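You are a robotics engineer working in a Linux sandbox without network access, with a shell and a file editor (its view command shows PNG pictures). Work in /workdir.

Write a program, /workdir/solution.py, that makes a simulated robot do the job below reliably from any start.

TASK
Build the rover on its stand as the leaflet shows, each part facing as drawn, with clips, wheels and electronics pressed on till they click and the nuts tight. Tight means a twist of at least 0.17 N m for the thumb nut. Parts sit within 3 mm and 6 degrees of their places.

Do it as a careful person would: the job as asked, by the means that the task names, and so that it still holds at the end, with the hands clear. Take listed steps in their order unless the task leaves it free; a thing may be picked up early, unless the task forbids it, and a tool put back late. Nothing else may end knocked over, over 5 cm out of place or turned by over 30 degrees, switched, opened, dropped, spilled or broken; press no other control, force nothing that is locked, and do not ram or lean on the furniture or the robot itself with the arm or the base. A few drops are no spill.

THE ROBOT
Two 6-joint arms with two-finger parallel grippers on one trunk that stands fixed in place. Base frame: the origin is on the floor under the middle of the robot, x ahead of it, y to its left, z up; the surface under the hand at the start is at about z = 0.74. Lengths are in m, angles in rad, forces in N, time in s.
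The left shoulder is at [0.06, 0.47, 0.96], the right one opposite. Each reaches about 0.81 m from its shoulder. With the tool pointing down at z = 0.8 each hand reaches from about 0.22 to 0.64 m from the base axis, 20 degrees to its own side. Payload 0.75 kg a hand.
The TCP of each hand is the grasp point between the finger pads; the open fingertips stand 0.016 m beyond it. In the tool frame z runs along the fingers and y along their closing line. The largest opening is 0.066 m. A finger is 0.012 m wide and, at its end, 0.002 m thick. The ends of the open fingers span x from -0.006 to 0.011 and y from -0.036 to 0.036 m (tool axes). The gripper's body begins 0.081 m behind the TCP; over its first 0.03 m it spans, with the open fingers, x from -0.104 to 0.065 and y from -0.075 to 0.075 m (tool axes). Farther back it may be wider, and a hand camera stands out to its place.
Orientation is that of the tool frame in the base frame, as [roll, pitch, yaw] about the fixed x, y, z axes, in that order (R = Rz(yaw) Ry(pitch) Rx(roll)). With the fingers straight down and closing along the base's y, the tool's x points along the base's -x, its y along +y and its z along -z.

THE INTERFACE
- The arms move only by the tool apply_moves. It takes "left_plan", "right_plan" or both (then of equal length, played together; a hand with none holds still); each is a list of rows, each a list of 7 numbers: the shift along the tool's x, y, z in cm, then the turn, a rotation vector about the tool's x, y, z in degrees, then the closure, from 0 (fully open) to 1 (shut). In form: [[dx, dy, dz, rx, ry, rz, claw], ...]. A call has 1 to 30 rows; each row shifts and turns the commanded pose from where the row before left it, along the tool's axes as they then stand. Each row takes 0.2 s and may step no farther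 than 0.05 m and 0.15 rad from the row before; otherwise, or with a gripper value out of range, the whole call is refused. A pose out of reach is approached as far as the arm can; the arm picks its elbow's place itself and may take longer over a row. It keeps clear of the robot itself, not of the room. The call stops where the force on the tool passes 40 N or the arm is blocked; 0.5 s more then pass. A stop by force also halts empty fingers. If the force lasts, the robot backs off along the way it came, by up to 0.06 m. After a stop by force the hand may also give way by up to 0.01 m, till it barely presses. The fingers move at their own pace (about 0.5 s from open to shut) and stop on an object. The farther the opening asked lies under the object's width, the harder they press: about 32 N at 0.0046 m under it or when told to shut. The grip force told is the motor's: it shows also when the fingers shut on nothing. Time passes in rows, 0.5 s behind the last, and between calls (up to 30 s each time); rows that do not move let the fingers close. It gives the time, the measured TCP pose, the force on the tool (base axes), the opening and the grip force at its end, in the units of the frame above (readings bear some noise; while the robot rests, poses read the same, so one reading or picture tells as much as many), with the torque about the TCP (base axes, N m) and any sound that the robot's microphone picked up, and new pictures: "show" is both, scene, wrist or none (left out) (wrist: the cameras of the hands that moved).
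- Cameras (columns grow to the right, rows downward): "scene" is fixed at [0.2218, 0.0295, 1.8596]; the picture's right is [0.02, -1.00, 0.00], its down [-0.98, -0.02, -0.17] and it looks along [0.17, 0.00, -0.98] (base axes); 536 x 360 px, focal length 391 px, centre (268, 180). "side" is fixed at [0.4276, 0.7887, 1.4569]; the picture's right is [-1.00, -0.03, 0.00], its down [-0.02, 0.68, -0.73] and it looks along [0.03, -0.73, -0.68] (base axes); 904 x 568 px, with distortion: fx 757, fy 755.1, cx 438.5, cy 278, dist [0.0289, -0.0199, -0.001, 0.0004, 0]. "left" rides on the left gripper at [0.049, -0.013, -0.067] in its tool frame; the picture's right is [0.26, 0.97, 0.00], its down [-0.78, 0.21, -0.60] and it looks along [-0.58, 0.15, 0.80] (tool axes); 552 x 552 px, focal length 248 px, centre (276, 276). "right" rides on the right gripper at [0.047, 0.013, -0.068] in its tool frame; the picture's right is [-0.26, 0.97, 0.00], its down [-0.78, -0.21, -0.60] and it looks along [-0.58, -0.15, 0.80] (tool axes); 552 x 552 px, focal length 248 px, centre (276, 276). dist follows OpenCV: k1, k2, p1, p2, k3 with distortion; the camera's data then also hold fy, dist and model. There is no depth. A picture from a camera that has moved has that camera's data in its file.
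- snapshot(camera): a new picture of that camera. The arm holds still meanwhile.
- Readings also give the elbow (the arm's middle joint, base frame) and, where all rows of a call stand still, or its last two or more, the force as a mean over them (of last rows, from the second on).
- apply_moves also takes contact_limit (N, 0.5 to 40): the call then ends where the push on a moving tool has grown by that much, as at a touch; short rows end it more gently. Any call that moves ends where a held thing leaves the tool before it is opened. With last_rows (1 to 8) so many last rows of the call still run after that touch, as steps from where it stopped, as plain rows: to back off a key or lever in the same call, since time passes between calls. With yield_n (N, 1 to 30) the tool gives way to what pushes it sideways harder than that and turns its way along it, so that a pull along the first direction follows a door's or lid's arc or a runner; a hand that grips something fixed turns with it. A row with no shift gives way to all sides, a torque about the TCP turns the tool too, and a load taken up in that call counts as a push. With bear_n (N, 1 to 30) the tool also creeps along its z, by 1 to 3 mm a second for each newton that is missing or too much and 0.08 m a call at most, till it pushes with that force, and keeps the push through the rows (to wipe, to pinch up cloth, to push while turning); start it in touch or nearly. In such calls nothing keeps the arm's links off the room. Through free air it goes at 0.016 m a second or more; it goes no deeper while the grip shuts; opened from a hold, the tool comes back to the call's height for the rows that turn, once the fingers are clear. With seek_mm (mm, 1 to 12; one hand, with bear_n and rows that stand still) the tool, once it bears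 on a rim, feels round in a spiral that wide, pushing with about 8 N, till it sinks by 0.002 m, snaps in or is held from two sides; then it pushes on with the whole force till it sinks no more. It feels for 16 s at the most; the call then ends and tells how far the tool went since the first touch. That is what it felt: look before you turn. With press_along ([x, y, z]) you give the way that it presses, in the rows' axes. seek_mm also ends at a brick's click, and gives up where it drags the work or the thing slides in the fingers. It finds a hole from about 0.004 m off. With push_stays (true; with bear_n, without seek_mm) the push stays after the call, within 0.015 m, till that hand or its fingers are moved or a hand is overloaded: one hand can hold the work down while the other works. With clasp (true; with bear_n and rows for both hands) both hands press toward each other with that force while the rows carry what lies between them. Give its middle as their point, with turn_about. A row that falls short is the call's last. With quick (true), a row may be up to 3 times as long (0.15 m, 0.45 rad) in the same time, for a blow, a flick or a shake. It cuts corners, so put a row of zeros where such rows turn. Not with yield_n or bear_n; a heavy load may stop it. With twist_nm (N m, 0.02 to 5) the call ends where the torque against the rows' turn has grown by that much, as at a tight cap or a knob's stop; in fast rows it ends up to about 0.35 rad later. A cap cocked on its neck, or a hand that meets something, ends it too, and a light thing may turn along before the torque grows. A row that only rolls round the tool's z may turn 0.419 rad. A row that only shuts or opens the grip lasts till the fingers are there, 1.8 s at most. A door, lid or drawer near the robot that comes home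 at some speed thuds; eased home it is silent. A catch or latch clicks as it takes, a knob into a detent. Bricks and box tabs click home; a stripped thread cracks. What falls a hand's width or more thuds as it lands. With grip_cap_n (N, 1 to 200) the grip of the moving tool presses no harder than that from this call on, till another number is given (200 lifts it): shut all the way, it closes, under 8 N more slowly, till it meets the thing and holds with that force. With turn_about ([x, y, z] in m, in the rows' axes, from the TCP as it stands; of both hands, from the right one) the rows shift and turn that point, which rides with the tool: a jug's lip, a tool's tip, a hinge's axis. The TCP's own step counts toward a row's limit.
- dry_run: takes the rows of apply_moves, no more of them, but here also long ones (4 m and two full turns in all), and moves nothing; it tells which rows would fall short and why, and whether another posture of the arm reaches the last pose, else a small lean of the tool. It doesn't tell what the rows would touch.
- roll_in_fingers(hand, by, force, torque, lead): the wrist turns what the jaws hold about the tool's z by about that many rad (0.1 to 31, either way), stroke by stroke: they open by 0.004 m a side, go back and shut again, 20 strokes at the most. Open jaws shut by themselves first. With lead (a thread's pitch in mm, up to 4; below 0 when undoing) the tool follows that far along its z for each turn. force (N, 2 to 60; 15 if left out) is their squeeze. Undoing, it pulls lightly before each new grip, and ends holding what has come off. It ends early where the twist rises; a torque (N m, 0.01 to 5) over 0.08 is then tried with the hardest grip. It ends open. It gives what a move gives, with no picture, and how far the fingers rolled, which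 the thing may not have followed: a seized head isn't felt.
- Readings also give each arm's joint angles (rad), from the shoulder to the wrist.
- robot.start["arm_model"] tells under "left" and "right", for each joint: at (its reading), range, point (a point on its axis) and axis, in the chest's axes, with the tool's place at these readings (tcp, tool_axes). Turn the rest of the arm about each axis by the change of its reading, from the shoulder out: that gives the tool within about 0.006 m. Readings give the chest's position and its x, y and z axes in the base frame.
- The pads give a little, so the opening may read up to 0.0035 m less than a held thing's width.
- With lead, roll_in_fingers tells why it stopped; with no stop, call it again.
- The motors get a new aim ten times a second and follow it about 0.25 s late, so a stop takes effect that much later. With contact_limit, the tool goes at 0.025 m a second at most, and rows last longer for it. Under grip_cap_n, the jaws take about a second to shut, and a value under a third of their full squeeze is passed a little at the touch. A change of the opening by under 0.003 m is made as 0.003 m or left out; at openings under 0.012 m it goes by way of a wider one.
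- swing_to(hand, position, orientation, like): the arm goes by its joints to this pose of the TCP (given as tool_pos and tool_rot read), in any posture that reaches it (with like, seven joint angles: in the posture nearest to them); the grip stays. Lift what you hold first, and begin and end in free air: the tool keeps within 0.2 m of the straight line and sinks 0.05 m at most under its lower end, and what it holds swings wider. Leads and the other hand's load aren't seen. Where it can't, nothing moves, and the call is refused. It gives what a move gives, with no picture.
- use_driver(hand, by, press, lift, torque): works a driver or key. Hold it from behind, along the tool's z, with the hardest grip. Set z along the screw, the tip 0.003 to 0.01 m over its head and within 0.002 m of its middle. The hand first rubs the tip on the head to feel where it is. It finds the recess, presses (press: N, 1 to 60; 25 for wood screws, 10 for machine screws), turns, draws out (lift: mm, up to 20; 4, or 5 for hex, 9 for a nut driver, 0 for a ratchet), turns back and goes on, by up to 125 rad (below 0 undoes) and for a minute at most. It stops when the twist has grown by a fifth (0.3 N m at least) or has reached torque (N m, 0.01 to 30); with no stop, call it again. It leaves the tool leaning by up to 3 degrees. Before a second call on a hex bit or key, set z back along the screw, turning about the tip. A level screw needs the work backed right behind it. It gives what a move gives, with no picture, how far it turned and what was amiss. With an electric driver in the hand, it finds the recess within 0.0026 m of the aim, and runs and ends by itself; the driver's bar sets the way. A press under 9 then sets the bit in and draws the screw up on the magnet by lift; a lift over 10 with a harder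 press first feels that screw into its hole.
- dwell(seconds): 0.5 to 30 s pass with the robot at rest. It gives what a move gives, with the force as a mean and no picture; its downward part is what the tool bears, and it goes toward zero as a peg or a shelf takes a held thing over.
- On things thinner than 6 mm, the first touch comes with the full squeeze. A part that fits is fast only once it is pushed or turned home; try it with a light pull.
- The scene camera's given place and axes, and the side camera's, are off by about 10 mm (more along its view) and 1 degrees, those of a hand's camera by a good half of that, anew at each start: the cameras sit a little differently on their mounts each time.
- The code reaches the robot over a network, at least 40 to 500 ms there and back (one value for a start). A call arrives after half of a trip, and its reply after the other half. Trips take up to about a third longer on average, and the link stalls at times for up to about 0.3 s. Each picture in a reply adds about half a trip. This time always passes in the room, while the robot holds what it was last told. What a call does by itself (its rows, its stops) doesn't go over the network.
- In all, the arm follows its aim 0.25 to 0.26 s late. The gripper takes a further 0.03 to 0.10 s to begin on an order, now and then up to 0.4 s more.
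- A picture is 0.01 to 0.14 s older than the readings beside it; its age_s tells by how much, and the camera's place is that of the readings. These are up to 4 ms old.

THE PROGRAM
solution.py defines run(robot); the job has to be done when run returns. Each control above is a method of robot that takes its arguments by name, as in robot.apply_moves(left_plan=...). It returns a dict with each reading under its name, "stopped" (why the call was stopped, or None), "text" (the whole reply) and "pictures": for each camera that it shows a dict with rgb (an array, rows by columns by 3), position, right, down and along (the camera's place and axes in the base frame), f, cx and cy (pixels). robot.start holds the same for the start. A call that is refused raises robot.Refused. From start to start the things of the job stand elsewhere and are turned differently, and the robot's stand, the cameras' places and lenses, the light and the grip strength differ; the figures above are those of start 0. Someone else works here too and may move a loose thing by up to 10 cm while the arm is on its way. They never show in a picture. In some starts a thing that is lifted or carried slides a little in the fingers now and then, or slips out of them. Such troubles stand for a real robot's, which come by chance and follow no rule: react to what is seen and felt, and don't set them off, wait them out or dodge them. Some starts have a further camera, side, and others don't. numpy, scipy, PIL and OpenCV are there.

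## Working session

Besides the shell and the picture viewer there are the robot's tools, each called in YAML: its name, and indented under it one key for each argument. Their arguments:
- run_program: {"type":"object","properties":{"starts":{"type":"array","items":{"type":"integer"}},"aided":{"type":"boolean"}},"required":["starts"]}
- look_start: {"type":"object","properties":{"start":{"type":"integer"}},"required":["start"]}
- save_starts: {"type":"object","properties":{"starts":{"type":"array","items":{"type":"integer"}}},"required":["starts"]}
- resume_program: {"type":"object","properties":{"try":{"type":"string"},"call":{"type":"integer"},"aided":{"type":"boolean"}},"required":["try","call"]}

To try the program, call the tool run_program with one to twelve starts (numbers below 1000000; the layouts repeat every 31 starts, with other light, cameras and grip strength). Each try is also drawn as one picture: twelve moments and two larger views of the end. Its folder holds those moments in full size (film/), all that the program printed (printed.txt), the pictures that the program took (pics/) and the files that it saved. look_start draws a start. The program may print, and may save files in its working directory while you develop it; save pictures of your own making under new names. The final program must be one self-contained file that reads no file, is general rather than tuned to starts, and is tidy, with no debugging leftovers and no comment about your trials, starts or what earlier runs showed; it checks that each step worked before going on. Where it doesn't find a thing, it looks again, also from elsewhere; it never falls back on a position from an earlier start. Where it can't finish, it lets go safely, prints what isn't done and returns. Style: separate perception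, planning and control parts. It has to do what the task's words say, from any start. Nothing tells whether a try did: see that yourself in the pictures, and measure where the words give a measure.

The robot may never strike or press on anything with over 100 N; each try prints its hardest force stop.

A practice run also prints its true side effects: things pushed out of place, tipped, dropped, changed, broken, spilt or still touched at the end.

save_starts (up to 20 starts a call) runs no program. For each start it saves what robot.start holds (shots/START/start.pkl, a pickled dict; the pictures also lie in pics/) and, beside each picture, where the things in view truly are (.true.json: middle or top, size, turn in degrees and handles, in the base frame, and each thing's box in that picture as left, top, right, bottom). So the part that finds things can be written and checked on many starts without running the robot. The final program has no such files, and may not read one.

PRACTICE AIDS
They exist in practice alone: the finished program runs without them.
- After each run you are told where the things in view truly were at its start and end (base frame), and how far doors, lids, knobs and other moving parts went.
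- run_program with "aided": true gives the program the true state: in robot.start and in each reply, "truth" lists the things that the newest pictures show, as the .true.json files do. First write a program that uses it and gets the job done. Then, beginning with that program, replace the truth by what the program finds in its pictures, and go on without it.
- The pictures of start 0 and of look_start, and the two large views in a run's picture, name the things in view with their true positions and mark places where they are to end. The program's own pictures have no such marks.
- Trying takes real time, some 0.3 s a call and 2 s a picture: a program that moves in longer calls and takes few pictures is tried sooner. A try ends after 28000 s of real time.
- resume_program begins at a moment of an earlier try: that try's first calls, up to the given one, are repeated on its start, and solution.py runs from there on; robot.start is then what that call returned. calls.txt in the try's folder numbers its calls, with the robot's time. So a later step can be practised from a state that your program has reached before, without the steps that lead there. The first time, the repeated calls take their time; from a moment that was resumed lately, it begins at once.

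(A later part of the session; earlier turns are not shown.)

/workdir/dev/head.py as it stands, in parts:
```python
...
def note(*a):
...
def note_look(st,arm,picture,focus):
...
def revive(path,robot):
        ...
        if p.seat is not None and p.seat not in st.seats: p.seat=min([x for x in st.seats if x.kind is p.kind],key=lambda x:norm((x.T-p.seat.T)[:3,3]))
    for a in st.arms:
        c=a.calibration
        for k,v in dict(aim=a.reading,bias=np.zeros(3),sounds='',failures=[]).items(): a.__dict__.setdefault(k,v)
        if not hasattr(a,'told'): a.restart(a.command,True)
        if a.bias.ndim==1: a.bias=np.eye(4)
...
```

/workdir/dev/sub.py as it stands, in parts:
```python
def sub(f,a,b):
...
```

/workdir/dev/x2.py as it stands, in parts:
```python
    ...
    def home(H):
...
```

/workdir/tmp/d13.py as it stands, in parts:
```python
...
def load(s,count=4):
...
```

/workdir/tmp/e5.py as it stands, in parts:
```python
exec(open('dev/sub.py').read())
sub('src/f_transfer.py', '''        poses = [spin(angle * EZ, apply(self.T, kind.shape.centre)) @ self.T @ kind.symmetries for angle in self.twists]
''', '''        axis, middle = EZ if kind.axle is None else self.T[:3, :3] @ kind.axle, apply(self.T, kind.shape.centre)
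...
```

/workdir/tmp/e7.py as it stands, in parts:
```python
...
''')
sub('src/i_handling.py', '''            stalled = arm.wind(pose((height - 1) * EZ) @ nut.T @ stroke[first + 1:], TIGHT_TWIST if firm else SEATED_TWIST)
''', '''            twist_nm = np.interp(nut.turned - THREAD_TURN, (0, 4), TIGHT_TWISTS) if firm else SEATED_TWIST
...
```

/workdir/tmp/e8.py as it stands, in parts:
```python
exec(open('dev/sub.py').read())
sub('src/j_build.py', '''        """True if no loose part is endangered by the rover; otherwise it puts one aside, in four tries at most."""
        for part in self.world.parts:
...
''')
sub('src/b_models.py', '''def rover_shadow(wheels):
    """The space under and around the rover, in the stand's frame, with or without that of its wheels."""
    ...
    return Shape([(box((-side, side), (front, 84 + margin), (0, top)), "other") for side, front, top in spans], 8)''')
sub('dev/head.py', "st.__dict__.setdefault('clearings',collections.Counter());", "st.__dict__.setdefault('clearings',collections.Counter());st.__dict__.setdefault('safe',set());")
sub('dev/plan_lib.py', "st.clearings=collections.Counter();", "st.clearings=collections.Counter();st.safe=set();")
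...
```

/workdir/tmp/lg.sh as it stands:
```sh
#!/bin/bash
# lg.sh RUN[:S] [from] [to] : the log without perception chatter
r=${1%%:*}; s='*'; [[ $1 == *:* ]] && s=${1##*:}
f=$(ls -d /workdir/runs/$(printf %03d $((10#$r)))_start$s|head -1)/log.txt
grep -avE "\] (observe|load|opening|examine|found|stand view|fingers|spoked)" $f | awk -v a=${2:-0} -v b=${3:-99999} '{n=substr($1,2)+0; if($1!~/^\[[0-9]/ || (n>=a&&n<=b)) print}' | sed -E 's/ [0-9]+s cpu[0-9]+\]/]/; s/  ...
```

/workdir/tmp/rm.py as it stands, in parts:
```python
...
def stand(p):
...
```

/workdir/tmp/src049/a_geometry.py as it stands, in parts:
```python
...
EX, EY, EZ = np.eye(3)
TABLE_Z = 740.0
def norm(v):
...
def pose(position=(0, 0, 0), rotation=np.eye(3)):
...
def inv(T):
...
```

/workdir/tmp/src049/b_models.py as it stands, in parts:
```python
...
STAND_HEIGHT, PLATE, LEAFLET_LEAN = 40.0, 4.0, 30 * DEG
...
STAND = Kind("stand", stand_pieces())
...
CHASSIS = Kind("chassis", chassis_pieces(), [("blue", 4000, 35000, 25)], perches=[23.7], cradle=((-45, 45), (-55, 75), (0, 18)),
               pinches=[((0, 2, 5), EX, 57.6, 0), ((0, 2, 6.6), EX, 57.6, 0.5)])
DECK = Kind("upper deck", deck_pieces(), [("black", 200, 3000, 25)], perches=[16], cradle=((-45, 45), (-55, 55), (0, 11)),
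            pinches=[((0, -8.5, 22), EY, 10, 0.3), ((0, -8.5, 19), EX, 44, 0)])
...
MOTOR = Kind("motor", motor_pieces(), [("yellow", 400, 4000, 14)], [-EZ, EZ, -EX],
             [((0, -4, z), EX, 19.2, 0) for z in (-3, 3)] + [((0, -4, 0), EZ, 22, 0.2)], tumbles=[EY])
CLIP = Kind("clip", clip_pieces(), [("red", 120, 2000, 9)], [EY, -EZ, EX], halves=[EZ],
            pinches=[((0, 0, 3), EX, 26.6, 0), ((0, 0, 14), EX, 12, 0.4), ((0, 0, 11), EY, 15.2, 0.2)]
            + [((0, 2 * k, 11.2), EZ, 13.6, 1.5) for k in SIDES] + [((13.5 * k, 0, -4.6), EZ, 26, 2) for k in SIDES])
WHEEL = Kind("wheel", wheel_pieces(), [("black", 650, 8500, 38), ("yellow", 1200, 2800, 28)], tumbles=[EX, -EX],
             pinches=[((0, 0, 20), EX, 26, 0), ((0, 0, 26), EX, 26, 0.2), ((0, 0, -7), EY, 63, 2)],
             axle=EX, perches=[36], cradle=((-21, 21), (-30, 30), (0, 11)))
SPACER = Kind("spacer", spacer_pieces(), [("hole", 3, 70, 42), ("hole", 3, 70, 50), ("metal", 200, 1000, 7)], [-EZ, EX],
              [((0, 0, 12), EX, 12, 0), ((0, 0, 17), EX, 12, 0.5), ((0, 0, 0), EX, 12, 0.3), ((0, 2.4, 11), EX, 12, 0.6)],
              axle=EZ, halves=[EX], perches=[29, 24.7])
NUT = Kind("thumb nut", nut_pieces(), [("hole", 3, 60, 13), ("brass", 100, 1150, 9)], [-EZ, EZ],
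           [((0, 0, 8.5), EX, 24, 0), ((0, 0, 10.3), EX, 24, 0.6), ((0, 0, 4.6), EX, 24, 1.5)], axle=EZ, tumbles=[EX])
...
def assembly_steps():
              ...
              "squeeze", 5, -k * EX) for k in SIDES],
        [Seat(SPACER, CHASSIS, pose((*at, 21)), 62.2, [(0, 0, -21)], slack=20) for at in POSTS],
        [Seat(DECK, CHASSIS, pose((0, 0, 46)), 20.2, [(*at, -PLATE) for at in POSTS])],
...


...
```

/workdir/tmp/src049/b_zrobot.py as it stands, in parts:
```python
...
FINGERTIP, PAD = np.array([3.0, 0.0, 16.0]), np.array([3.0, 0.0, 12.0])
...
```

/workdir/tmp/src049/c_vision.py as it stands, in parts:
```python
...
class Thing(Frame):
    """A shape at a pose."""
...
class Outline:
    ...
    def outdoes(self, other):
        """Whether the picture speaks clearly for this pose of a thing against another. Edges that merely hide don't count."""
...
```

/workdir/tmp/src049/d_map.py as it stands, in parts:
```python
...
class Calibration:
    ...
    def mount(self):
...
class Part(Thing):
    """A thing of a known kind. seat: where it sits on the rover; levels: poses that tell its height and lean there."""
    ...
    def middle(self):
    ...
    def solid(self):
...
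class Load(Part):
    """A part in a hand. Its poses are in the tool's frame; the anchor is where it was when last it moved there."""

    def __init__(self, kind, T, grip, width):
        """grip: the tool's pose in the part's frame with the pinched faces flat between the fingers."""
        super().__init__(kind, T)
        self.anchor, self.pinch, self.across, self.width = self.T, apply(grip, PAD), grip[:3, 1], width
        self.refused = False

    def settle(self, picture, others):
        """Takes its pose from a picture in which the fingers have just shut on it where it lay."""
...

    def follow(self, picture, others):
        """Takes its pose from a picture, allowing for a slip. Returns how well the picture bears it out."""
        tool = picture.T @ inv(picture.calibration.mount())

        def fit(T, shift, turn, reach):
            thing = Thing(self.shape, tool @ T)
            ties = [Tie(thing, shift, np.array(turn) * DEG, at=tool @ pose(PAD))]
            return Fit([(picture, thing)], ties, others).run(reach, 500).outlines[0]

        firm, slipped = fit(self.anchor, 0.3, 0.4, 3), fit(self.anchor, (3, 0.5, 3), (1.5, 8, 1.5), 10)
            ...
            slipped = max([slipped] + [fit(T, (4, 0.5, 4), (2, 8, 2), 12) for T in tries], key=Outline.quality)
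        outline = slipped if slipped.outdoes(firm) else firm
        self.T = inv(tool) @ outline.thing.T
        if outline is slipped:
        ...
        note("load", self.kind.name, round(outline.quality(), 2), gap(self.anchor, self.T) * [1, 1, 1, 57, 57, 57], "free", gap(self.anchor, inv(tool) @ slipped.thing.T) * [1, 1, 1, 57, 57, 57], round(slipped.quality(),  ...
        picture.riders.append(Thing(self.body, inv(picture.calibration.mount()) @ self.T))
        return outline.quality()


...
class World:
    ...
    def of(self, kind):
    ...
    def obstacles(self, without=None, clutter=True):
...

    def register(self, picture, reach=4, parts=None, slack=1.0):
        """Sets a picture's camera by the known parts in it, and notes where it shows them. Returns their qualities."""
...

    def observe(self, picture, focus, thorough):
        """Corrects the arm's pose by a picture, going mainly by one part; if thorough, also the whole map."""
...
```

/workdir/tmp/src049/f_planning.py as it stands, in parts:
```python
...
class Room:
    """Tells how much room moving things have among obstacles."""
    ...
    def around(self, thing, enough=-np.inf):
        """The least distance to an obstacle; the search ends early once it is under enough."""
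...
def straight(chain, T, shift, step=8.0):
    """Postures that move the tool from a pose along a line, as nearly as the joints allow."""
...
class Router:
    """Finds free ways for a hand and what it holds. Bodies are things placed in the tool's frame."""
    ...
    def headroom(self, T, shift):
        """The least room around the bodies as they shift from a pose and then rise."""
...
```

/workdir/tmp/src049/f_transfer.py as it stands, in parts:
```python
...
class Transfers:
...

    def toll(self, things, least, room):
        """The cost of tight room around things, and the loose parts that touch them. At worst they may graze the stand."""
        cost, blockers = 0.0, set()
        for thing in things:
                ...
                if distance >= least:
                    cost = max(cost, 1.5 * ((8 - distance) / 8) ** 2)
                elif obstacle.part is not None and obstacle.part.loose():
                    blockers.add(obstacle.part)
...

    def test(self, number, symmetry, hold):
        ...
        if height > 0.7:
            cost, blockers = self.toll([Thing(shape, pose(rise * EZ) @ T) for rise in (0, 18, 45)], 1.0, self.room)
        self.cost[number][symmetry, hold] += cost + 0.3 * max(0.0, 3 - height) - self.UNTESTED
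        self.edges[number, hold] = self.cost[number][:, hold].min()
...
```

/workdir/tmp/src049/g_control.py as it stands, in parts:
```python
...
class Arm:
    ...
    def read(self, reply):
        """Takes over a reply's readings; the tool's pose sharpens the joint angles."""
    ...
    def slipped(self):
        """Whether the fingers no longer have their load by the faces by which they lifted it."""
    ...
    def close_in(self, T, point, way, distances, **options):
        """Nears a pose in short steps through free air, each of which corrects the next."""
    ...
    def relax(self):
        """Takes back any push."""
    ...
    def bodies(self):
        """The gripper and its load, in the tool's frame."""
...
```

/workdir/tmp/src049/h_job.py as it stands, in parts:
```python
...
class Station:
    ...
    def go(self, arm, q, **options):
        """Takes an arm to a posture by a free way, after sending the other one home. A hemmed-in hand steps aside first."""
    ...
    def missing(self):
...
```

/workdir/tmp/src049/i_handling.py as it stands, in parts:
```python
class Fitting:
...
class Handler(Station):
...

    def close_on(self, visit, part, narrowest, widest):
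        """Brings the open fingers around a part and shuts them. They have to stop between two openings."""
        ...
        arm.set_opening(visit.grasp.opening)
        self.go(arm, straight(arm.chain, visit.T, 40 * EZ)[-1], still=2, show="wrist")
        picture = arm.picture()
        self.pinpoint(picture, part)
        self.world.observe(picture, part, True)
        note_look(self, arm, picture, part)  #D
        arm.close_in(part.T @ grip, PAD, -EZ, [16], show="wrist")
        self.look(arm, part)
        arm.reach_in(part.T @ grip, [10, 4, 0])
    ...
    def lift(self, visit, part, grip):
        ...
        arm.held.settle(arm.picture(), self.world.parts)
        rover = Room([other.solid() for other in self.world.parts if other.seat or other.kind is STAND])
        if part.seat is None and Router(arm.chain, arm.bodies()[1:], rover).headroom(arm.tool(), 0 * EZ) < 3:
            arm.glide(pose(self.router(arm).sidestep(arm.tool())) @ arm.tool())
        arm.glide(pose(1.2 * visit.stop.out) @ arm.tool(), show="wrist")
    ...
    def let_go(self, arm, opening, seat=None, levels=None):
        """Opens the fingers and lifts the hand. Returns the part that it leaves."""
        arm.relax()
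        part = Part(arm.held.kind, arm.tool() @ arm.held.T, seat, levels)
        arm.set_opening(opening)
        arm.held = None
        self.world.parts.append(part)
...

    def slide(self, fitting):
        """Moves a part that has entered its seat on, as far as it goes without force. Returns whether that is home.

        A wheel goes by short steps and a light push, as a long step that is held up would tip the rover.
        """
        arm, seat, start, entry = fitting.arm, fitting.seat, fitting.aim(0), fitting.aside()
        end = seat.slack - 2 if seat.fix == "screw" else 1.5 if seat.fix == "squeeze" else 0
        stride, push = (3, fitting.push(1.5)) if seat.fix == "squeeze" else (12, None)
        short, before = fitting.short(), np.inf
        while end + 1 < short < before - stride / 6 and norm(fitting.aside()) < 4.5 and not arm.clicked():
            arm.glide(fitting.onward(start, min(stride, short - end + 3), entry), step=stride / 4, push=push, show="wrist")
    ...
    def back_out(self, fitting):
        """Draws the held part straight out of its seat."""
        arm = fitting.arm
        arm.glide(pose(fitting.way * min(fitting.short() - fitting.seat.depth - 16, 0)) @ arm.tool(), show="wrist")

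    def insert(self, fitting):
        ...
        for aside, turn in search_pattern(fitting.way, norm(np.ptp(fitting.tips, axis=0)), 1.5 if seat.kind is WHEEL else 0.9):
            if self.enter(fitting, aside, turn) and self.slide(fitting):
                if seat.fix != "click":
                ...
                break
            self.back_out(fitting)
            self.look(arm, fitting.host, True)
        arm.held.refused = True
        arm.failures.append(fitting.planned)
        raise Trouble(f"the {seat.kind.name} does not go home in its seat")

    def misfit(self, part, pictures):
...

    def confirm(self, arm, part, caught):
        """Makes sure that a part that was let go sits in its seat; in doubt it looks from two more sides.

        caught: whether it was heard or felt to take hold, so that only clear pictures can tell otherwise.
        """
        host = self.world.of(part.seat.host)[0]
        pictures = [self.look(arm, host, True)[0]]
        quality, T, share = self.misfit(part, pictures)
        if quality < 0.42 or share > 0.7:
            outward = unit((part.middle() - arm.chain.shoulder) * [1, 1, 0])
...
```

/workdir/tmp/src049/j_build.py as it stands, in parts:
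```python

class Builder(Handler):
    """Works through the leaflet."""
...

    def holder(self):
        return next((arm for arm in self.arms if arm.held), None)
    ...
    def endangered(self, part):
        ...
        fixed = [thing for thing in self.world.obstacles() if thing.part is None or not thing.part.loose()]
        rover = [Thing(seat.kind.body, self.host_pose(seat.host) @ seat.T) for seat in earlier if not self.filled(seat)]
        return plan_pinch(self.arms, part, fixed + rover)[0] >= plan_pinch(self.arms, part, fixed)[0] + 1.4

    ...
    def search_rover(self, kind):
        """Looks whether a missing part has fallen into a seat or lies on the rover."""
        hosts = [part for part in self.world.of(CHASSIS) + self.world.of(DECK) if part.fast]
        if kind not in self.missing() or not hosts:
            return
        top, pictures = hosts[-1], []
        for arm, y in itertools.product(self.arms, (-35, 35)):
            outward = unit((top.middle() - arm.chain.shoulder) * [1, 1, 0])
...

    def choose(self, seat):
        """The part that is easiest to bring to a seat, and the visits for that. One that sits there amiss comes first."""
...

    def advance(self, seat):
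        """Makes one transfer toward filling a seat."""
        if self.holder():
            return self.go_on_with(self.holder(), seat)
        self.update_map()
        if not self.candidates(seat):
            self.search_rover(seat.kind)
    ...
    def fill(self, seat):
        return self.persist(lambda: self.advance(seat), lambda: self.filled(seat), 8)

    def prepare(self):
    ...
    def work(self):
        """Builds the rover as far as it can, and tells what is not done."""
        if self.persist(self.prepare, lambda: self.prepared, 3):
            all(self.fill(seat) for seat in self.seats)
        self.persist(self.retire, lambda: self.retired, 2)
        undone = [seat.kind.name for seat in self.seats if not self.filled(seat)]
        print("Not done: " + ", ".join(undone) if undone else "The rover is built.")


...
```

```bash
cd /workdir && cp -r src tmp/src049b && cat > tmp/e1.py <<'E'
exec(open('dev/sub.py').read())
# --- load following
sub('src/d_map.py','''    """A part in a hand. Its poses are in the tool's frame; the anchor is where it was when last it moved there."""
''','''    """A part in a hand. Its poses are in the tool's frame; the anchor is where it was when last it moved there.

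    refused: it is not to be fitted in this grip; guided: it runs on a post, which would mislead a fit to its outline.
    """
''')
sub('src/d_map.py','''        self.refused = False

    def settle''','''        self.refused = self.guided = False

    def settle''')
sub('src/d_map.py','''    def follow(self, picture, others):
        """Takes its pose from a picture, allowing for a slip. Returns how well the picture bears it out."""
        tool =''','''    def follow(self, picture, others):
        """Keeps track of it in a picture, and marks what it hides there. Returns how well the picture bears it out."""
        quality = 1.0 if self.guided else self.locate(picture, others)
        picture.riders.append(Thing(self.body, inv(picture.calibration.mount()) @ self.T))
        return quality

    def locate(self, picture, others):
        """Takes its pose from a picture, allowing for a slip. A spacer's plain outline must show a slip beyond doubt."""
        tool =''')
sub('src/d_map.py','''        outline = slipped if slipped.outdoes(firm) else firm
''','''        outline = slipped if slipped.outdoes(firm) and (self.kind is not SPACER or firm.quality() < 0.35) else firm
''')
sub('src/d_map.py','''        picture.riders.append(Thing(self.body, inv(picture.calibration.mount()) @ self.T))
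        return outline.quality()
''','''        return outline.quality()
''')
sub('src/d_map.py','''    def register(self, picture''','''    def rover(self):
        """The stand and what is built on it, as obstacles."""
        return [part.solid() for part in self.parts if part.seat or part.kind is STAND]

    def doubt(self, point):
        """Asks for a new look at the parts around a point."""
        for part in self.parts:
            if norm(part.middle() - point) < 20:
                part.absences = 9

    def register(self, picture''')
sub('src/b_models.py','[(0, 0, -21)], slack=20)','[(0, 0, -21)], slack=50)')
# --- planning
sub('src/f_transfer.py','''    def toll(self, things, least, room):
        """The cost of tight room around things, and the loose parts that touch them. At worst they may graze the stand."""
''','''    def toll(self, things, least, room, wary=False):
        """The cost of tight room around things, and the loose parts that touch them. At worst they may graze the stand.

        wary: they pass the rover from the side, where a touch would tip it.
        """
''')
sub('src/f_transfer.py','''                    cost = max(cost, 1.5 * ((8 - distance) / 8) ** 2)
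''','''                    weight = 7 if wary and obstacle.part is not None and obstacle.part.seat else 1.5
                    cost = max(cost, weight * ((8 - distance) / 8) ** 2)
''')
sub('src/f_transfer.py','''            cost, blockers = self.toll([Thing(shape, pose(rise * EZ) @ T) for rise in (0, 18, 45)], 1.0, self.room)
''','''            wary = stop.seat is None and stop.T[2, 3] < TABLE_Z + STAND_HEIGHT + PLATE
            way = [Thing(shape, pose(rise * EZ) @ T) for rise in (range(0, 55, 9) if wary else (0, 18, 45))]
            cost, blockers = self.toll(way, 1.0, self.room, wary)
''')
sub('src/j_build.py','''        rover = [Thing(seat.kind.body, self.host_pose(seat.host) @ seat.T) for seat in earlier if not self.filled(seat)]
''','''        rover = [Part(seat.kind, self.host_pose(seat.host) @ seat.T, seat).solid() for seat in earlier if not self.filled(seat)]
''')
# --- handling
sub('src/i_handling.py','''    def close_on(self, visit, part, narrowest, widest):''','''    def descent(self, arm, T):
        """The heights over a pose at which the hand halts on its way down; past the rover it goes by short steps."""
        rover, gripper = Room(self.world.rover()), arm.bodies()[0].shape
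        near = [height for height in range(16, 90, 12) if rover.around(Thing(gripper, pose(height * EZ) @ T)) < 8]
        return range(max(near) + 24, 15, -12) if near else (40, 16)

    def close_on(self, visit, part, narrowest, widest):''')
sub('src/i_handling.py','''        self.go(arm, straight(arm.chain, visit.T, 40 * EZ)[-1], still=2, show="wrist")
        picture = arm.picture()
        self.pinpoint(picture, part)
        self.world.observe(picture, part, True)
        note_look(self, arm, picture, part)  #D
        arm.close_in(part.T @ grip, PAD, -EZ, [16], show="wrist")
''','''        top, *heights = self.descent(arm, visit.T)
        note("descent", top)  #D
        self.go(arm, straight(arm.chain, visit.T, top * EZ)[-1], still=2, show="wrist")
        picture = arm.picture()
        self.pinpoint(picture, part)
        self.world.observe(picture, part, True)
        note_look(self, arm, picture, part)  #D
        arm.close_in(part.T @ grip, PAD, -EZ, heights, show="wrist")
''')
sub('src/i_handling.py','''        rover = Room([other.solid() for other in self.world.parts if other.seat or other.kind is STAND])
        if part.seat is None and Router(arm.chain, arm.bodies()[1:], rover).headroom(arm.tool(), 0 * EZ) < 3:
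''','''        if part.seat is None and Router(arm.chain, arm.bodies()[1:], Room(self.world.rover())).headroom(arm.tool(), 0 * EZ) < 3:
''')
sub('src/i_handling.py','''    def slide(self, fitting):
        """Moves a part that has entered its seat on, as far as it goes without force. Returns whether that is home.

        A wheel goes by short steps and a light push, as a long step that is held up would tip the rover.
        """
        arm, seat, start, entry = fitting.arm, fitting.seat, fitting.aim(0), fitting.aside()
        end = seat.slack - 2 if seat.fix == "screw" else 1.5 if seat.fix == "squeeze" else 0
        stride, push = (3, fitting.push(1.5)) if seat.fix == "squeeze" else (12, None)
        short, before = fitting.short(), np.inf
''','''    def slide(self, fitting, aside):
        """Moves a part that has entered its seat on, as far as it goes without force. Returns whether that is home.

        Wheels and clips go by short steps, as a long step that is held up would tip the rover or drag the motor.
        A clip keeps to the line that was aimed at, which leads between the walls; other parts to that where they entered.
        """
        arm, seat, start = fitting.arm, fitting.seat, fitting.aim(0)
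        end, stride = {WHEEL: (1.5, 3), CLIP: (0, 6), SPACER: (4, 12), NUT: (4, 12)}.get(seat.kind, (0, 12))
        push, entry = fitting.push(1.5) if seat.kind is WHEEL else None, aside if seat.kind is CLIP else fitting.aside()
        short, before, fitting.load.guided = fitting.short(), np.inf, seat.kind is SPACER
''')
sub('src/i_handling.py','''        """Draws the held part straight out of its seat."""
        arm = fitting.arm
''','''        """Takes back any push and draws the held part straight out of its seat."""
        arm, fitting.load.guided = fitting.arm, False
        arm.relax()
''')
sub('src/i_handling.py','self.enter(fitting, aside, turn) and self.slide(fitting):','self.enter(fitting, aside, turn) and self.slide(fitting, aside):')
sub('src/i_handling.py','''        arm.failures.append(fitting.planned)
        raise''','''        arm.failures.append(fitting.planned)
        self.world.doubt((fitting.host.T @ seat.T)[:3, 3])
        raise''')
sub('src/i_handling.py','''                arm.relax()
                self.back_out(fitting)
                raise
''','''                self.back_out(fitting)
                raise
''')
sub('src/i_handling.py','''    def confirm(self, arm, part, caught):
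        """Makes sure that a part that was let go sits in its seat; in doubt it looks from two more sides.

        caught: whether it was heard or felt to take hold, so that only clear pictures can tell otherwise.
        """
        host =''','''    def inspect(self, arm, part):
        """The misfit of a part in its seat as the hand sees it; in doubt also from two more sides."""
        host =''')
sub('src/i_handling.py','''            quality, T, share = self.misfit(part, pictures)
        if quality < (0.15''','''            return self.misfit(part, pictures)
        return quality, T, share

    def confirm(self, arm, part, caught):
        """Makes sure that a part that was let go sits in its seat.

        caught: whether it was heard or felt to take hold, so that only clear pictures can tell otherwise.
        """
        quality, T, share = self.inspect(arm, part)
        if quality < (0.15''')
# --- builder
sub('src/j_build.py','''class Builder(Handler):''','''class Wreck(Exception):
    """The job cannot go on."""


class Builder(Handler):''')
sub('src/j_build.py','''    def holder(self):''','''    def due(self):
        return next((seat for seat in self.seats if not self.filled(seat)), None)

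    def top(self):
        """The rover's uppermost plate so far, or None."""
        return next((part for part in self.world.of(DECK) + self.world.of(CHASSIS) if part.fast), None)

    def holder(self):''')
sub('src/j_build.py','''        hosts = [part for part in self.world.of(CHASSIS) + self.world.of(DECK) if part.fast]
        if kind not in self.missing() or not hosts:
            return
        top, pictures = hosts[-1], []
''','''        top, pictures = self.top(), []
        if kind not in self.missing() or top is None:
            return
''')
sub('src/j_build.py','''    def choose(self, seat):''','''    def revisit(self, part):
        """Brings a hand's camera over a part and returns that arm."""
        arm, part.absences = self.nearest_arm(part.middle()), 0
        self.view(arm, part.middle(), 100 + 1.5 * part.shape.radius)
        return arm

    def check_footing(self, seat):
        """Makes sure again of the rover, and of the motor under a clip's seat, if they have come into doubt."""
        top = self.top()
        if top and top.absences >= 3 and self.inspect(self.revisit(top), top)[0] < 0.15:
            self.world.parts = [part for part in self.world.parts if not part.seat]
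            raise Wreck("the rover has left its stand")
        for motor in self.world.of(MOTOR):
            if seat.kind is CLIP and motor.absences >= 3 and motor.seat.T[0, 3] == seat.T[0, 3]:
                motor.fast = False
                self.confirm(self.revisit(motor), motor, False)
                motor.fast = True

    def choose(self, seat):''')
sub('src/j_build.py','''    def advance(self, seat):
        """Makes one transfer toward filling a seat."""
        if self.holder():
            return self.go_on_with(self.holder(), seat)
        self.update_map()
''','''    def advance(self):
        """Makes one transfer toward filling the first seat that is open."""
        seat = self.due()
        if self.holder():
            return self.go_on_with(self.holder(), seat)
        self.check_footing(seat)
        self.update_map()
''')
sub('src/j_build.py','''        return self.persist(lambda: self.advance(seat), lambda: self.filled(seat), 8)
''','''        """Goes on till a seat and all before it are filled. Returns whether they are."""
        return self.persist(self.advance, lambda: self.due() not in self.seats[:self.seats.index(seat) + 1], 8)
''')
sub('src/j_build.py','''        if self.persist(self.prepare, lambda: self.prepared, 3):
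            all(self.fill(seat) for seat in self.seats)
''','''        try:
            if self.persist(self.prepare, lambda: self.prepared, 3):
                all(self.fill(seat) for seat in self.seats)
        except Wreck as wreck:
            print(f"Giving up: {wreck}")
''')
sub('dev/head.py','''    for a in st.arms:
        c=a.calibration
''','''    for a in st.arms:
        c=a.calibration
        if a.held: a.held.__dict__.setdefault('guided',False)
''')
E
python3 tmp/e1.py && cat res.py && cat dev/t_plain.py && grep -n "advance\|\.fill(" dev/*.py | head
```

```text
#!/usr/bin/env python3
# res.py RUN:CALL:SEATS[:code] ... : dev build that resumes from saved states (picked by sim time); SEATS = slice or list
import sys,glob,os,re
cases=[]
for a in sys.argv[1:]:
    run,call,seats,*code=a.split(':',3);d=glob.glob('/workdir/runs/%03d_*'%int(run.split('_')[0])+(run.split('_')[1] if '_' in run else ''))[0]
    t=[float(l.split()[1]) for l in open(d+'/calls.txt') if l.split() and l.split()[0]==call][0]
    seats=[int(x) for x in seats.split(',')] if ',' in seats else list(range(int(seats)))
    cases.append((t,f'{d}/state{call}.pkl',seats,code[0] if code else 'pass'));print(os.path.basename(d),call,t)
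open('/workdir/tmp/tail.py','w').write(f'''
def run(robot):
    _LOG[0]=open('log.txt','w');robot=Recorder(robot)
    t,path,seats,code=min({cases!r},key=lambda c:abs(c[0]-robot.start['time_s']))
    try:
        st=revive(path,robot);exec(code,globals(),dict(st=st))
        for k in seats:
            if not st.filled(st.seats[k]) and not st.fill(st.seats[k]): break
        else: exec(code.partition('#after ')[2],globals(),dict(st=st))
    except Exception: note(_tb.format_exc());print('FAILED')
''')
os.system('cd /workdir && ./build.sh dev/t_meas.py tmp/tail.py')
def run(robot):
    _LOG[0]=open('log.txt','w');robot=Recorder(robot)
    st=Builder(robot)
    try: st.work();checkpoint(st)
    except Exception: note(_tb.format_exc());print('FAILED')
dev/mkstate.py:9:    for k in sys.argv[4].split(','): st.fill(st.seats[int(k)])
dev/plan_all.py:30:                try: st.advance(seat)
dev/t_drop.py:24:Builder.fill=lambda self,seat: self.persist(lambda:self.advance(seat),lambda:self.filled(seat),6)
dev/t_drop2.py:29:    ok=self.persist(lambda:self.advance(seat),lambda:self.filled(seat),4)
```

```bash
cd /workdir && cat dev/plan_all.py dev/t_drop.py dev/t_drop2.py; cat tmp/par.sh; ls runs/049_start475/state* runs/049_start471/state* | tr '\n' ' '
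```

```text
# plan_all.py S.. [-v] [-k KIND]: whole assembly, planning only
exec(open('/workdir/dev/plan_lib.py').read())
args=sys.argv[1:];verbose='-v' in args;only=[globals()[a] for a in args if a.isupper()]
_LOG[0]=open('/dev/null','w');checkpoint=lambda st:None
def desc(v): return f"{v.arm.hand[0]}w{v.grasp.width:.0f}t{angle_between(v.T[:3, 2], -EZ) / DEG:.0f}"
for s in [a for a in args if a.isdigit()]:
    st=stock(s);W=st.world;line=[];t0=time.time();print('=====',s,'stand',W.of(STAND)[0].T[:2,3].round(),'missing',[k.name for k in st.missing()])
    def take(v,p): st.cur=(v,p)
    def park(v): p=st.cur[1];p.T=v.stop.becomes.T;st.safe.discard(p);line.append(f'({p.kind.name[-6:]} {desc(st.cur[0])})')
    def mount(v): p=st.cur[1];p.T=v.stop.T;p.seat=v.stop.seat;p.fast=p.seat.fix in ('drop','click');line.append(f'{p.kind.name[-6:]} {desc(v)}')
    def squeeze(p):
        c,v=plan_pinch(st.arms,p,W.obstacles(),WHEEL_AND_MOTOR)
        if not v: raise Trouble('no squeeze')
        p.fast=True;line.append(f'(sq {desc(v[0])} {c:.1f})')
    def screw(p):
        a,k=plan_stroke(W,st.arms,p)
        if a is None: raise Trouble('no stroke')
        p.fast=True;line.append(f'(st {a.hand[0]}{len(k)})')
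    def fetch(v,p):
        a=v.arm;a.held=Load(p.kind,inv(v.T)@p.T,inv(p.T)@v.T,30);W.remove(p);a.tool=lambda:v.T;T=plan_unloading(W,a)
        line.append(f'(FETCH {p.kind.name} {desc(v)} {T is not None})');p.T=p.kind.settled(T@a.held.T);a.held=None;W.parts.append(p);st.safe.discard(p);del a.tool
    st.squeeze,st.screw,st.fetch=squeeze,screw,fetch
    st.rehearse=st.search_around=lambda *a:None;st.take,st.park,st.mount,st.take_stock,st.update_map=take,park,mount,(lambda *a:None),(lambda:None)
    for seat in st.seats:
        loose=[p for p in W.of(seat.kind) if p.loose()]
        if not loose: continue
        try:
            if only and seat.kind not in only: raise Trouble('skip')
            for k in range(20):
                try: st.advance(seat)
                except Trouble as t:
                    print('  trouble',t)
                    if k>1: raise
                if st.filled(seat): break
            else: raise Trouble('LOOP')
        except Trouble as t:
            if str(t)!='skip':
                print('  FAIL',seat.kind.name,seat.T[:2,3],t)
                if verbose: diag(st,Stop(loose[0].T),loose[0],'PICK');diag(st,st.goals([seat])[0],loose[0],'SEAT')
            loose=[p for p in W.of(seat.kind) if p.seat is seat]+loose;loose[0].T=st.goals([seat])[0].T;loose[0].seat=seat;loose[0].fast=True
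    print('  %d transfers %.0fs:'%(len(line),time.time()-t0),', '.join(line if '-a' in args else [l for l in line if l[0]=='(']),flush=True)
import random as _random
_S=int(_os.getcwd().rsplit('start',1)[-1]) if 'start' in _os.getcwd() else 0
_RNG=_random.Random(_S);_travel=Arm.travel;_row=Arm.row;_COUNT=[None];_DROPS=collections.Counter()
def _chance(kind):
    early=kind in (CHASSIS,BATTERY,MOTOR,CLIP,WHEEL)
    if _DROPS[kind]>=(2 if KIT[kind]>1 else 1): return 0
    if _S%2==0: return (0.6 if kind is WHEEL else 0.35) if early else 0.15
    return 0 if early else 0.3 if KIT[kind]>1 else 0.45
def _drop_row(self,command):
    if _COUNT[0] is not None:
        _COUNT[0]-=1
        if _COUNT[0]==0: self.closure=float(np.clip(1-(self.opening+10)/OPENING,0,1))
    return _row(self,command)
def _drop_travel(self,legs,**options):
    if self.held is None or hasattr(self.held,'judged'): return _travel(self,legs,**options)
    self.held.judged=True
    if _RNG.random()>=_chance(self.held.kind) or self.lost: return _travel(self,legs,**options)
    path=[q for leg in legs for q in self.paced(leg,40)];k=_RNG.randrange(1,max(2,len(path)-1))
    _DROPS[self.held.kind]+=1;_COUNT[0]=k;self.bias=np.eye(4)
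    self.follow(path[:k+3]);_COUNT[0]=None;self.closure=1.0
    note('DROPPED',self.held.kind.name,k,'of',len(path),'at',apply(self.tool(),PAD).round())
    return False
Arm.travel=_drop_travel;Arm.row=_drop_row
Builder.fill=lambda self,seat: self.persist(lambda:self.advance(seat),lambda:self.filled(seat),6)
import random as _random
_S=int(_os.getcwd().rsplit('start',1)[-1]) if 'start' in _os.getcwd() else 0
_RNG=_random.Random(_S);_travel=Arm.travel;_row=Arm.row;_COUNT=[None];_DROPS=collections.Counter();_ST=[None]
def _chance(kind):
    early=kind in (BATTERY,MOTOR,CLIP,WHEEL)
    if _DROPS[kind]>=(2 if KIT[kind]>2 else 1) or kind is CHASSIS: return 0
    if _S%2==0: return 0.45 if early else 0.2
    return 0 if early else 0.35 if KIT[kind]>1 else 0.6
def _drop_row(self,command):
    if _COUNT[0] is not None:
        _COUNT[0]-=1
        if _COUNT[0]==0: self.closure=float(np.clip(1-(self.opening+10)/OPENING,0,1))
    return _row(self,command)
def _drop_travel(self,legs,**options):
    if self.held is None or hasattr(self.held,'judged') or self.lost: return _travel(self,legs,**options)
    self.held.judged=True;W=_ST[0].world
    path=[q for leg in legs for q in self.paced(leg,40)]
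    at=apply(inv(W.of(STAND)[0].T),np.array([apply(self.chain.tool(q),PAD) for q in path]))
    over=[k for k in range(1,len(path)-1) if abs(at[k,0])<62 and abs(at[k,1])<90]
    if not over or not _ST[0].filled(_ST[0].seats[0]) or _RNG.random()>=_chance(self.held.kind): return _travel(self,legs,**options)
    k=_RNG.choice(over[:max(1,len(over)-2)]+over[:2])
    _DROPS[self.held.kind]+=1;_COUNT[0]=k;self.bias=np.eye(4)
    self.follow(path[:k+2]);_COUNT[0]=None;self.closure=1.0
    note('DROPPED',self.held.kind.name,k,'of',len(path),'at',apply(self.tool(),PAD).round(),'over',at[k].round())
    return False
Arm.travel=_drop_travel;Arm.row=_drop_row
def _fill(self,seat):
    _ST[0]=self;self.MOST_SURVEYS=self.surveys+2
    ok=self.persist(lambda:self.advance(seat),lambda:self.filled(seat),4)
    if not ok: note('GIVEN UP',seat.kind.name);print('GIVEN UP',seat.kind.name)
    return ok or seat.kind not in (CHASSIS,MOTOR,DECK)
Builder.fill=_fill
def _screw(self,nut):
    nut.T=pose(3.6*EZ)@nut.T;nut.levels=[nut.T];nut.fast=True
Builder.screw=_screw
#!/bin/bash
# par.sh "S list" args : plan_all on two cores
export OMP_NUM_THREADS=1 OPENBLAS_NUM_THREADS=1; cd /workdir; l="$1"; shift
echo $l | tr ' ' '\n' | xargs -P2 -I{} sh -c "python3 dev/plan_all.py {} $* > tmp/pl{}.txt 2>&1"; for s in $l; do cat tmp/pl$s.txt; done
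runs/049_start471/state112.pkl runs/049_start471/state137.pkl runs/049_start471/state183.pkl runs/049_start471/state213.pkl runs/049_start471/state236.pkl runs/049_start471/state251.pkl runs/049_start471/state275.pkl runs/049_start471/state293.pkl runs/049_start471/state322.pkl runs/049_start471/state341.pkl runs/049_start471/state353.pkl runs/049_start471/state368.pkl runs/049_start471/state389.pkl runs/049_start471/state403.pkl runs/049_start471/state42.pkl runs/049_start471/state560.pkl runs/049_start471/state61.pkl runs/049_start471/state76.pkl runs/049_start471/state91.pkl runs/049_start475/state109.pkl runs/049_start475/state1191.pkl runs/049_start475/state1210.pkl runs/049_start475/state1299.pkl runs/049_start475/state1332.pkl runs/049_start475/state134.pkl runs/049_start475/state1440.pkl runs/049_start475/state1464.pkl runs/049_start475/state1484.pkl runs/049_start475/state1499.pkl runs/049_start475/state1514.pkl runs/049_start475/state1528.pkl runs/049_start475/state1550.pkl runs/049_start475/state1552.pkl runs/049_start475/state157.pkl runs/049_start475/state293.pkl runs/049_start475/state341.pkl runs/049_start475/state42.pkl runs/049_start475/state499.pkl runs/049_start475/state522.pkl runs/049_start475/state538.pkl runs/049_start475/state553.pkl runs/049_start475/state576.pkl runs/049_start475/state595.pkl runs/049_start475/state607.pkl runs/049_start475/state61.pkl runs/049_start475/state626.pkl runs/049_start475/state641.pkl runs/049_start475/state665.pkl runs/049_start475/state689.pkl runs/049_start475/state719.pkl runs/049_start475/state742.pkl runs/049_start475/state796.pkl runs/049_start475/state822.pkl runs/049_start475/state84.pkl runs/049_start475/state944.pkl runs/049_start475/state980.pkl 
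```

```bash
cd /workdir && cat > tmp/e2.py <<'E'
exec(open('dev/sub.py').read())
sub('src/j_build.py','''    def advance(self):
        """Makes one transfer toward filling the first seat that is open."""
        seat = self.due()
''','''    def advance(self, seat):
        """Makes one transfer toward filling a seat."""
''')
sub('src/j_build.py','''        return self.persist(self.advance, lambda: self.due() not in self.seats[:self.seats.index(seat) + 1], 8)
''','''        seats = self.seats[:self.seats.index(seat) + 1]
        return self.persist(lambda: self.advance(self.due()), lambda: self.due() not in seats, 8)
''')
E
python3 tmp/e2.py && ./res.py "049_start477:126:5" "049_start475:293:6:st.world.doubt((st.world.of(CHASSIS)[0].T@st.seats[4].T)[:3,3])"
```

```text
049_start477 126 381.2
049_start475 293 669.0
```

resume_program:
  try: "049_start477"
  call: 126

```text
start 477: the program ran to its end; ended at 736 s after 150 calls; force stops 0; side effects: none; picture: runs/050_start477/film.png
truly, at the start (base frame, m): rover chassis middle [0.475, 0.268, 0.784], turned -87.0 degrees; upper deck middle [0.642, -0.305, 0.756], turned -79.0 degrees; rover battery middle [0.631, 0.359, 0.75], turned -11.0 degrees; rover motor middle [0.299, 0.028, 0.751], turned 3.0 degrees; rover motor middle [0.304, -0.053, 0.751], turned 162.0 degrees; tall spacer middle [0.367, 0.098, 0.761], turned 48.0 degrees; tall spacer middle [0.411, 0.457, 0.746], turned -125.0 degrees; tall spacer middle [0.343, 0.475, 0.761], turned -43.0 degrees; tall spacer middle [0.361, 0.33, 0.761], turned 162.0 degrees; rover wheel middle [0.288, 0.403, 0.776], turned 173.0 degrees; motor clip middle [0.448, 0.156, 0.748], turned -98.0 degrees; rover wheel middle [0.362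, -0.289, 0.776], turned -3.0 degrees; motor clip middle [0.383, 0.01, 0.748], turned -29.0 degrees; thumb nut middle [0.639, -0.183, 0.746], turned -20.0 degrees; thumb nut middle [0.399, -0.108, 0.746], turned -136.0 degrees; thumb nut middle [0.511, -0.453, 0.746], turned -109.0 degrees
truly, at the end (base frame, m): rover chassis middle [0.475, 0.05, 0.804], turned -91.0 degrees; upper deck middle [0.642, -0.305, 0.756], turned -79.0 degrees; rover battery middle [0.438, 0.051, 0.794], turned 89.0 degrees; rover motor middle [0.501, 0.097, 0.795], turned 115.0 degrees; rover motor middle [0.501, 0.002, 0.795], turned 104.0 degrees; tall spacer middle [0.367, 0.098, 0.761], turned 48.0 degrees; tall spacer middle [0.411, 0.457, 0.746], turned -125.0 degrees; tall spacer middle [0.343, 0.475, 0.761], turned -43.0 degrees; rover wheel middle [0.288, 0.403, 0.776], turned 173.0 degrees; motor clip middle [0.448, 0.156, 0.748], turned -98.0 degrees; rover wheel middle [0.362, -0.289, 0.776], turned -3.0 degrees; motor clip middle [0.498, 0.089, 0.802], turned 91.0 degrees; thumb nut middle [0.639, -0.183, 0.746], turned -20.0 degrees; thumb nut middle [0.399, -0.108, 0.746], turned -136.0 degrees; thumb nut middle [0.511, -0.453, 0.746], turned -109.0 degrees; thumb nut middle [0.375, -0.226, 0.746], turned -12.0 degrees
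Trouble: the motor is not where it was
Trouble: there was no way to put the motor aside
```

resume_program:
  try: "049_start475"
  call: 293

```text
start 475: the program ran to its end; ended at 1163 s after 244 calls; force stops 0; side effects: none; picture: runs/051_start475/film.png
truly, at the start (base frame, m): rover chassis middle [0.381, 0.156, 0.784], turned -84.0 degrees; upper deck middle [0.587, -0.46, 0.768], turned -151.0 degrees; rover battery middle [0.4, 0.425, 0.75], turned -151.0 degrees; rover motor middle [0.266, 0.041, 0.751], turned -11.0 degrees; rover motor middle [0.298, -0.168, 0.751], turned 128.0 degrees; tall spacer middle [0.322, -0.096, 0.761], turned 107.0 degrees; tall spacer middle [0.516, 0.36, 0.761], turned -128.0 degrees; tall spacer middle [0.226, 0.227, 0.761], turned -141.0 degrees; tall spacer middle [0.255, 0.33, 0.761], turned 105.0 degrees; rover wheel middle [0.325, 0.338, 0.776], turned 163.0 degrees; motor clip middle [0.359, 0.016, 0.748], turned 167.0 degrees; rover wheel middle [0.345, -0.266, 0.776], turned 19.0 degrees; motor clip middle [0.466, 0.045, 0.748], turned 30.0 degrees; thumb nut middle [0.536, -0.489, 0.746], turned 129.0 degrees; thumb nut middle [0.37, -0.144, 0.746], turned 75.0 degrees; thumb nut middle [0.565, -0.307, 0.746], turned 122.0 degrees
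truly, at the end (base frame, m): rover chassis middle [0.425, -0.05, 0.804], turned -90.0 degrees; upper deck middle [0.587, -0.46, 0.768], turned -151.0 degrees; rover battery middle [0.388, -0.05, 0.794], turned -90.0 degrees; rover motor middle [0.451, -0.002, 0.795], turned 110.0 degrees; rover motor middle [0.451, -0.097, 0.795], turned 95.0 degrees; tall spacer middle [0.322, -0.096, 0.761], turned 107.0 degrees; tall spacer middle [0.516, 0.36, 0.761], turned -128.0 degrees; tall spacer middle [0.226, 0.227, 0.761], turned -141.0 degrees; tall spacer middle [0.255, 0.33, 0.761], turned 105.0 degrees; rover wheel middle [0.325, 0.338, 0.776], turned 163.0 degrees; motor clip middle [0.447, -0.011, 0.802], turned 90.0 degrees; rover wheel middle [0.345, -0.266, 0.776], turned 19.0 degrees; motor clip middle [0.448, -0.089, 0.802], turned 90.0 degrees; thumb nut middle [0.536, -0.489, 0.746], turned 129.0 degrees; thumb nut middle [0.37, -0.144, 0.746], turned 75.0 degrees; thumb nut middle [0.565, -0.307, 0.746], turned 122.0 degrees
Trouble: the motor sits askew
```

```bash
cd /workdir; tmp/lg.sh 050 | grep -vE "reached|settle|before|probe|advance|tipped" | cut -c1-200 | head -40; echo; tmp/lg.sh 051 | grep -vE "reached|settle|before|tipped" | cut -c1-170 | awk '/probe/{n++; if(n>14) next} {print}' | head -70
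```

```text
[126] plan motor 4.6 | l w19 [306. -42. 751.] tilt 20 | l w19 [503. 13. 795.] tilt 20 
[127] descent 40
[128] pinpoint motor 0.06 1.1
[128] TROUBLE the motor is not where it was
[133] plan motor inf
[133] plan motor inf
[138] descent 64
[139] pinpoint motor 0.89 0.7
[149] LOAD UNSEEN
[160] TROUBLE there was no way to put the motor aside
[160] plan motor 4.6 | l w19 [333. -30. 751.] tilt 20 | l w19 [503. 13. 795.] tilt 20 
[161] descent 40
[164] pinpoint motor 0.65 1.0
[170] SLIP [ 1.95 -0.6 -2.72 -0.84 1.31 -0.22] 0.49 0.55 72 89
[241] SLIP [-0.31 0.02 0.15 -0.27 -3.23 0.35] 0.4 0.58 66 97
[247] seated [-0.11 0.7 -1.73]
[250] misfit motor 1 0.71 [ 1.87 -0.02 -0.36 0.19 0.56 0.24]
[250] checkpoint 4
[250] plan clip 5.9 | l w27 [315. 191. 748.] tilt 45 | l w27 [500. 91. 801.] tilt 45 
[251] descent 40
[253] pinpoint clip 0.85 0.5
[271] push 6 [-1.76 1.01 4.31] [-0.1 0.13 0.19]
[272] push 9 [-4.95 4.45 5.33] [ 0.05 -0. 0.16]
[273] HEARD snap
[273] push 12 [-3.39 2.76 3.53] [-0.34 0.91 -1.29]
[273] seated [-0.59 -0.42 -1.08]
[276] misfit clip 1 0.65 [ 0.86 0.22 0.98 0.4 -0.44 0.88]
[276] checkpoint 5

[295] misfit motor 1 0.38 [ 4.26 0.57 3.62 -0.53 -3.9 -0.9 ]
[297] misfit motor 3 0.37 [ 4.32 0.3 4.49 -0.65 -6.7 -0.24]
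[297] TROUBLE the motor sits askew
[297] plan motor 4.3 | l w19 [459. -9. 799.] tilt 22 | l w19 [455. -10. 794.] tilt 15 
[298] descent 40
[301] pinpoint motor 0.86 3.8
[314] probe [0. 0. 0.] 0.0 [ 0.35 0.13 -4.23] [4.03 4.43] [ 0.74 -1.46 2.94]
[315] advance [ 0.42 -0.08 -0.62] [0.47 0.77] [-3.14 4.62 4.49]
[315] seated [ 0.42 -0.08 -0.62]
[318] misfit motor 1 0.85 [-0.37 -0.18 -0.29 -0.66 0.69 -0.23]
[318] checkpoint 4
[318] plan clip 10.0 | l w27 [471. 46. 748.] tilt 15 | l w27 [300. 45. 748.] tilt 15 | l w27 [300. 45. 748.] tilt 45 | l w27 [451. -10. 801.] tilt 45 
[318] plan clip 4.3 | l w27 [ 250. -114. 757.] tilt 30 | l w27 [451. -10. 801.] tilt 30 
[319] descent 40
[321] pinpoint clip 0.82 1.7
[329] SLIP [-1.51 -0.66 4.13 1.46 -1.71 0.78] 0.39 0.61 23 35
[334] probe [0. 0. 0.] 0.0 [ -2.22 0.11 -23.11] [23.08 23.13] [-3.24 2.96 10.54]
[341] probe [0. 0. 0.] 0.0 [ 0.39 -1.08 -15.22] [15.3 15.14] [-2.71 4.1 3.2 ]
[342] advance [-0.66 -0.3 -9.54] [9.54 9.53] [ 0. -1.59 2.63]
[343] advance [-1.02 -0.75 -5.14] [5.17 5.1 ] [-5.57 8.39 3.79]
[344] advance [-1.13 -0.49 -4.75] [4.79 4.69] [-2.56 0.59 8.15]
[351] probe [0.54 0.72 0. ] 0.0 [ 0.31 -0.97 -14.54] [14.58 14.5 ] [-1.35 2.75 3.05]
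[352] advance [ 0.04 -0.57 -8.69] [8.74 8.65] [0.14 0.16 3.42]
[353] advance [-0.69 -0.73 -5.03] [5.07 4.98] [ 0.75 -1.14 3.92]
[354] advance [-0.88 -0.58 -4.8 ] [4.86 4.73] [-1.13 0.98 7.3 ]
[361] probe [-0.35 0.83 -0. ] 0.0 [ 0.74 -2.65 -12.33] [12.39 12.29] [-1.87 4.26 3.3 ]
[362] advance [ 0.23 -1.8 -5.26] [5.3 5.23] [-0.23 -0.35 3.21]
[363] advance [-0.44 -1.43 -4.32] [4.35 4.28] [-4.36 5.65 8.92]
[370] probe [-0.89 0.11 -0. ] -0.0 [ -2.26 2.01 -24.04] [23.93 24.12] [-1.93 1.06 11.63]
[377] probe [-0.54 -0.72 -0. ] 0.0 [ -2.03 1.68 -23.83] [23.8 23.84] [-1.04 -0.23 10.72]
[384] probe [ 0.35 -0.83 0. ] 0.0 [ -2.68 -0.41 -16.83] [16.8 16.83] [ 1.27 -1.25 3.95]
[385] advance [ -2.46 -0.27 -14.14] [14.1 14.16] [-4.61 8.4 5.43]
[386] advance [ -2.54 -0.24 -14.17] [14.12 14.2 ] [-5.44 8.25 7.74]
[393] probe [ 0.89 -0.11 0. ] -0.0 [ -1.76 -0.39 -15.16] [15.19 15.12] [-1.3 1.59 3.41]
[394] advance [ -1.56 -0.12 -13.06] [13.1 13. ] [-5.43 6.92 7.44]
[395] advance [ -1.4 0.02 -12.82] [12.88 12.75] [-7.01 9.08 9.27]
[402] probe [1.08 1.44 0. ] 0.0 [ -1.57 -1.36 -15.69] [15.69 15.68] [ 1.25 -2.03 3.49]
[403] advance [-0.93 -1.07 -9.82] [9.84 9.79] [ 0.07 -0.64 3.54]
[404] advance [-0.68 -0.91 -5.17] [5.19 5.16] [ 0.12 -1.33 3.98]
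[405] advance [-1.04 -0.59 -4.56] [4.61 4.49] [-4.23 5.95 9.06]
[412] probe [ 0.03 1.8 -0. ] 0.0 [ 0.7 -1.59 -12.7 ] [12.74 12.68] [-3.5 6.68 2.7 ]
[413] advance [ 0.02 -1.08 -6.67] [6.66 6.68] [ 0.9 -1.65 2.91]
[414] advance [-0.78 -0.74 -4.58] [4.6 4.57] [-3.71 6.4 7.63]
[415] advance [-1.09 -0.4 -4.47] [4.5 4.44] [-10.02 15.55 8.58]
[422] probe [-1.03 1.48 -0.01] -0.0 [ 1.05 -1.76 -15.21] [15.24 15.19] [ 0.7 -1.81 3.58]
[423] advance [ 0.29 -1.63 -10.62] [10.62 10.62] [ 1.11 -2.08 4.14]
[424] advance [-0.3 -1.16 -4.46] [4.48 4.45] [ 0.14 -2.05 4.42]
[425] advance [-0.93 -0.61 -4.57] [4.55 4.59] [-3.33 3.35 8.48]
[432] probe [-1.7 0.59 -0.01] 0.0 [ 0.47 -0.49 -16.52] [16.46 16.58] [ 0.82 -2.1 3.56]
[433] advance [ 0.47 -1.17 -10.25] [10.24 10.27] [-3.03 4.74 3.22]
[434] advance [-0.51 -0.86 -5.82] [5.75 5.88] [ 0.54 -1.1 3.47]
[435] advance [-0.91 -0.69 -4.71] [4.69 4.73] [-7.09 12.14 7.12]
[436] advance [-0.99 -0.54 -4.67] [4.65 4.69] [-7.18 11.01 8.27]
[443] probe [-1.72 -0.52 -0.01] 0.0 [ -1.38 2.35 -24.6 ] [24.5 24.69] [-1.04 0.09 9.77]
[472] advance [ -1.29 -0.12 -12.54] [12.56 12.5 ] [-3.54 3.56 8.06]
[473] advance [-0.87 -0.83 -5.32] [5.37 5.26] [-1.38 1.26 3.92]
[474] HEARD snap
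[474] advance [-0.86 -0.79 -3.29] [3.38 3.18] [-3.8 1.77 12.88]
[474] seated [-0.86 -0.79 -3.29]
[477] misfit clip 1 0.65 [ 0.08 0.01 2.59 1.75 0.93 -0.15]
[479] misfit clip 3 0.75 [ 0.12 -0.51 0.61 0.53 -0.4 0.17]
[479] checkpoint 5
[479] plan clip 12.4 | l w27 [471. 46. 748.] tilt 15 | l w27 [300. 45. 748.] tilt 15 | l w27 [300. 45. 748.] tilt 35 | l w27 [300. 45. 758.] tilt 55 | r w27 [300. 45. 758
[480] descent 40
[481] pinpoint clip 0.89 0.7
[494] pinpoint clip 0.87 0.3
[494] checkpoint 5
[494] plan clip 8.8 | l w27 [299. 44. 748.] tilt 35 | l w27 [300. 45. 758.] tilt 55 | r w27 [300. 45. 758.] tilt 5 | r w27 [452. -88. 801.] tilt 5 
[495] descent 40
[496] pinpoint clip 0.92 0.4
```

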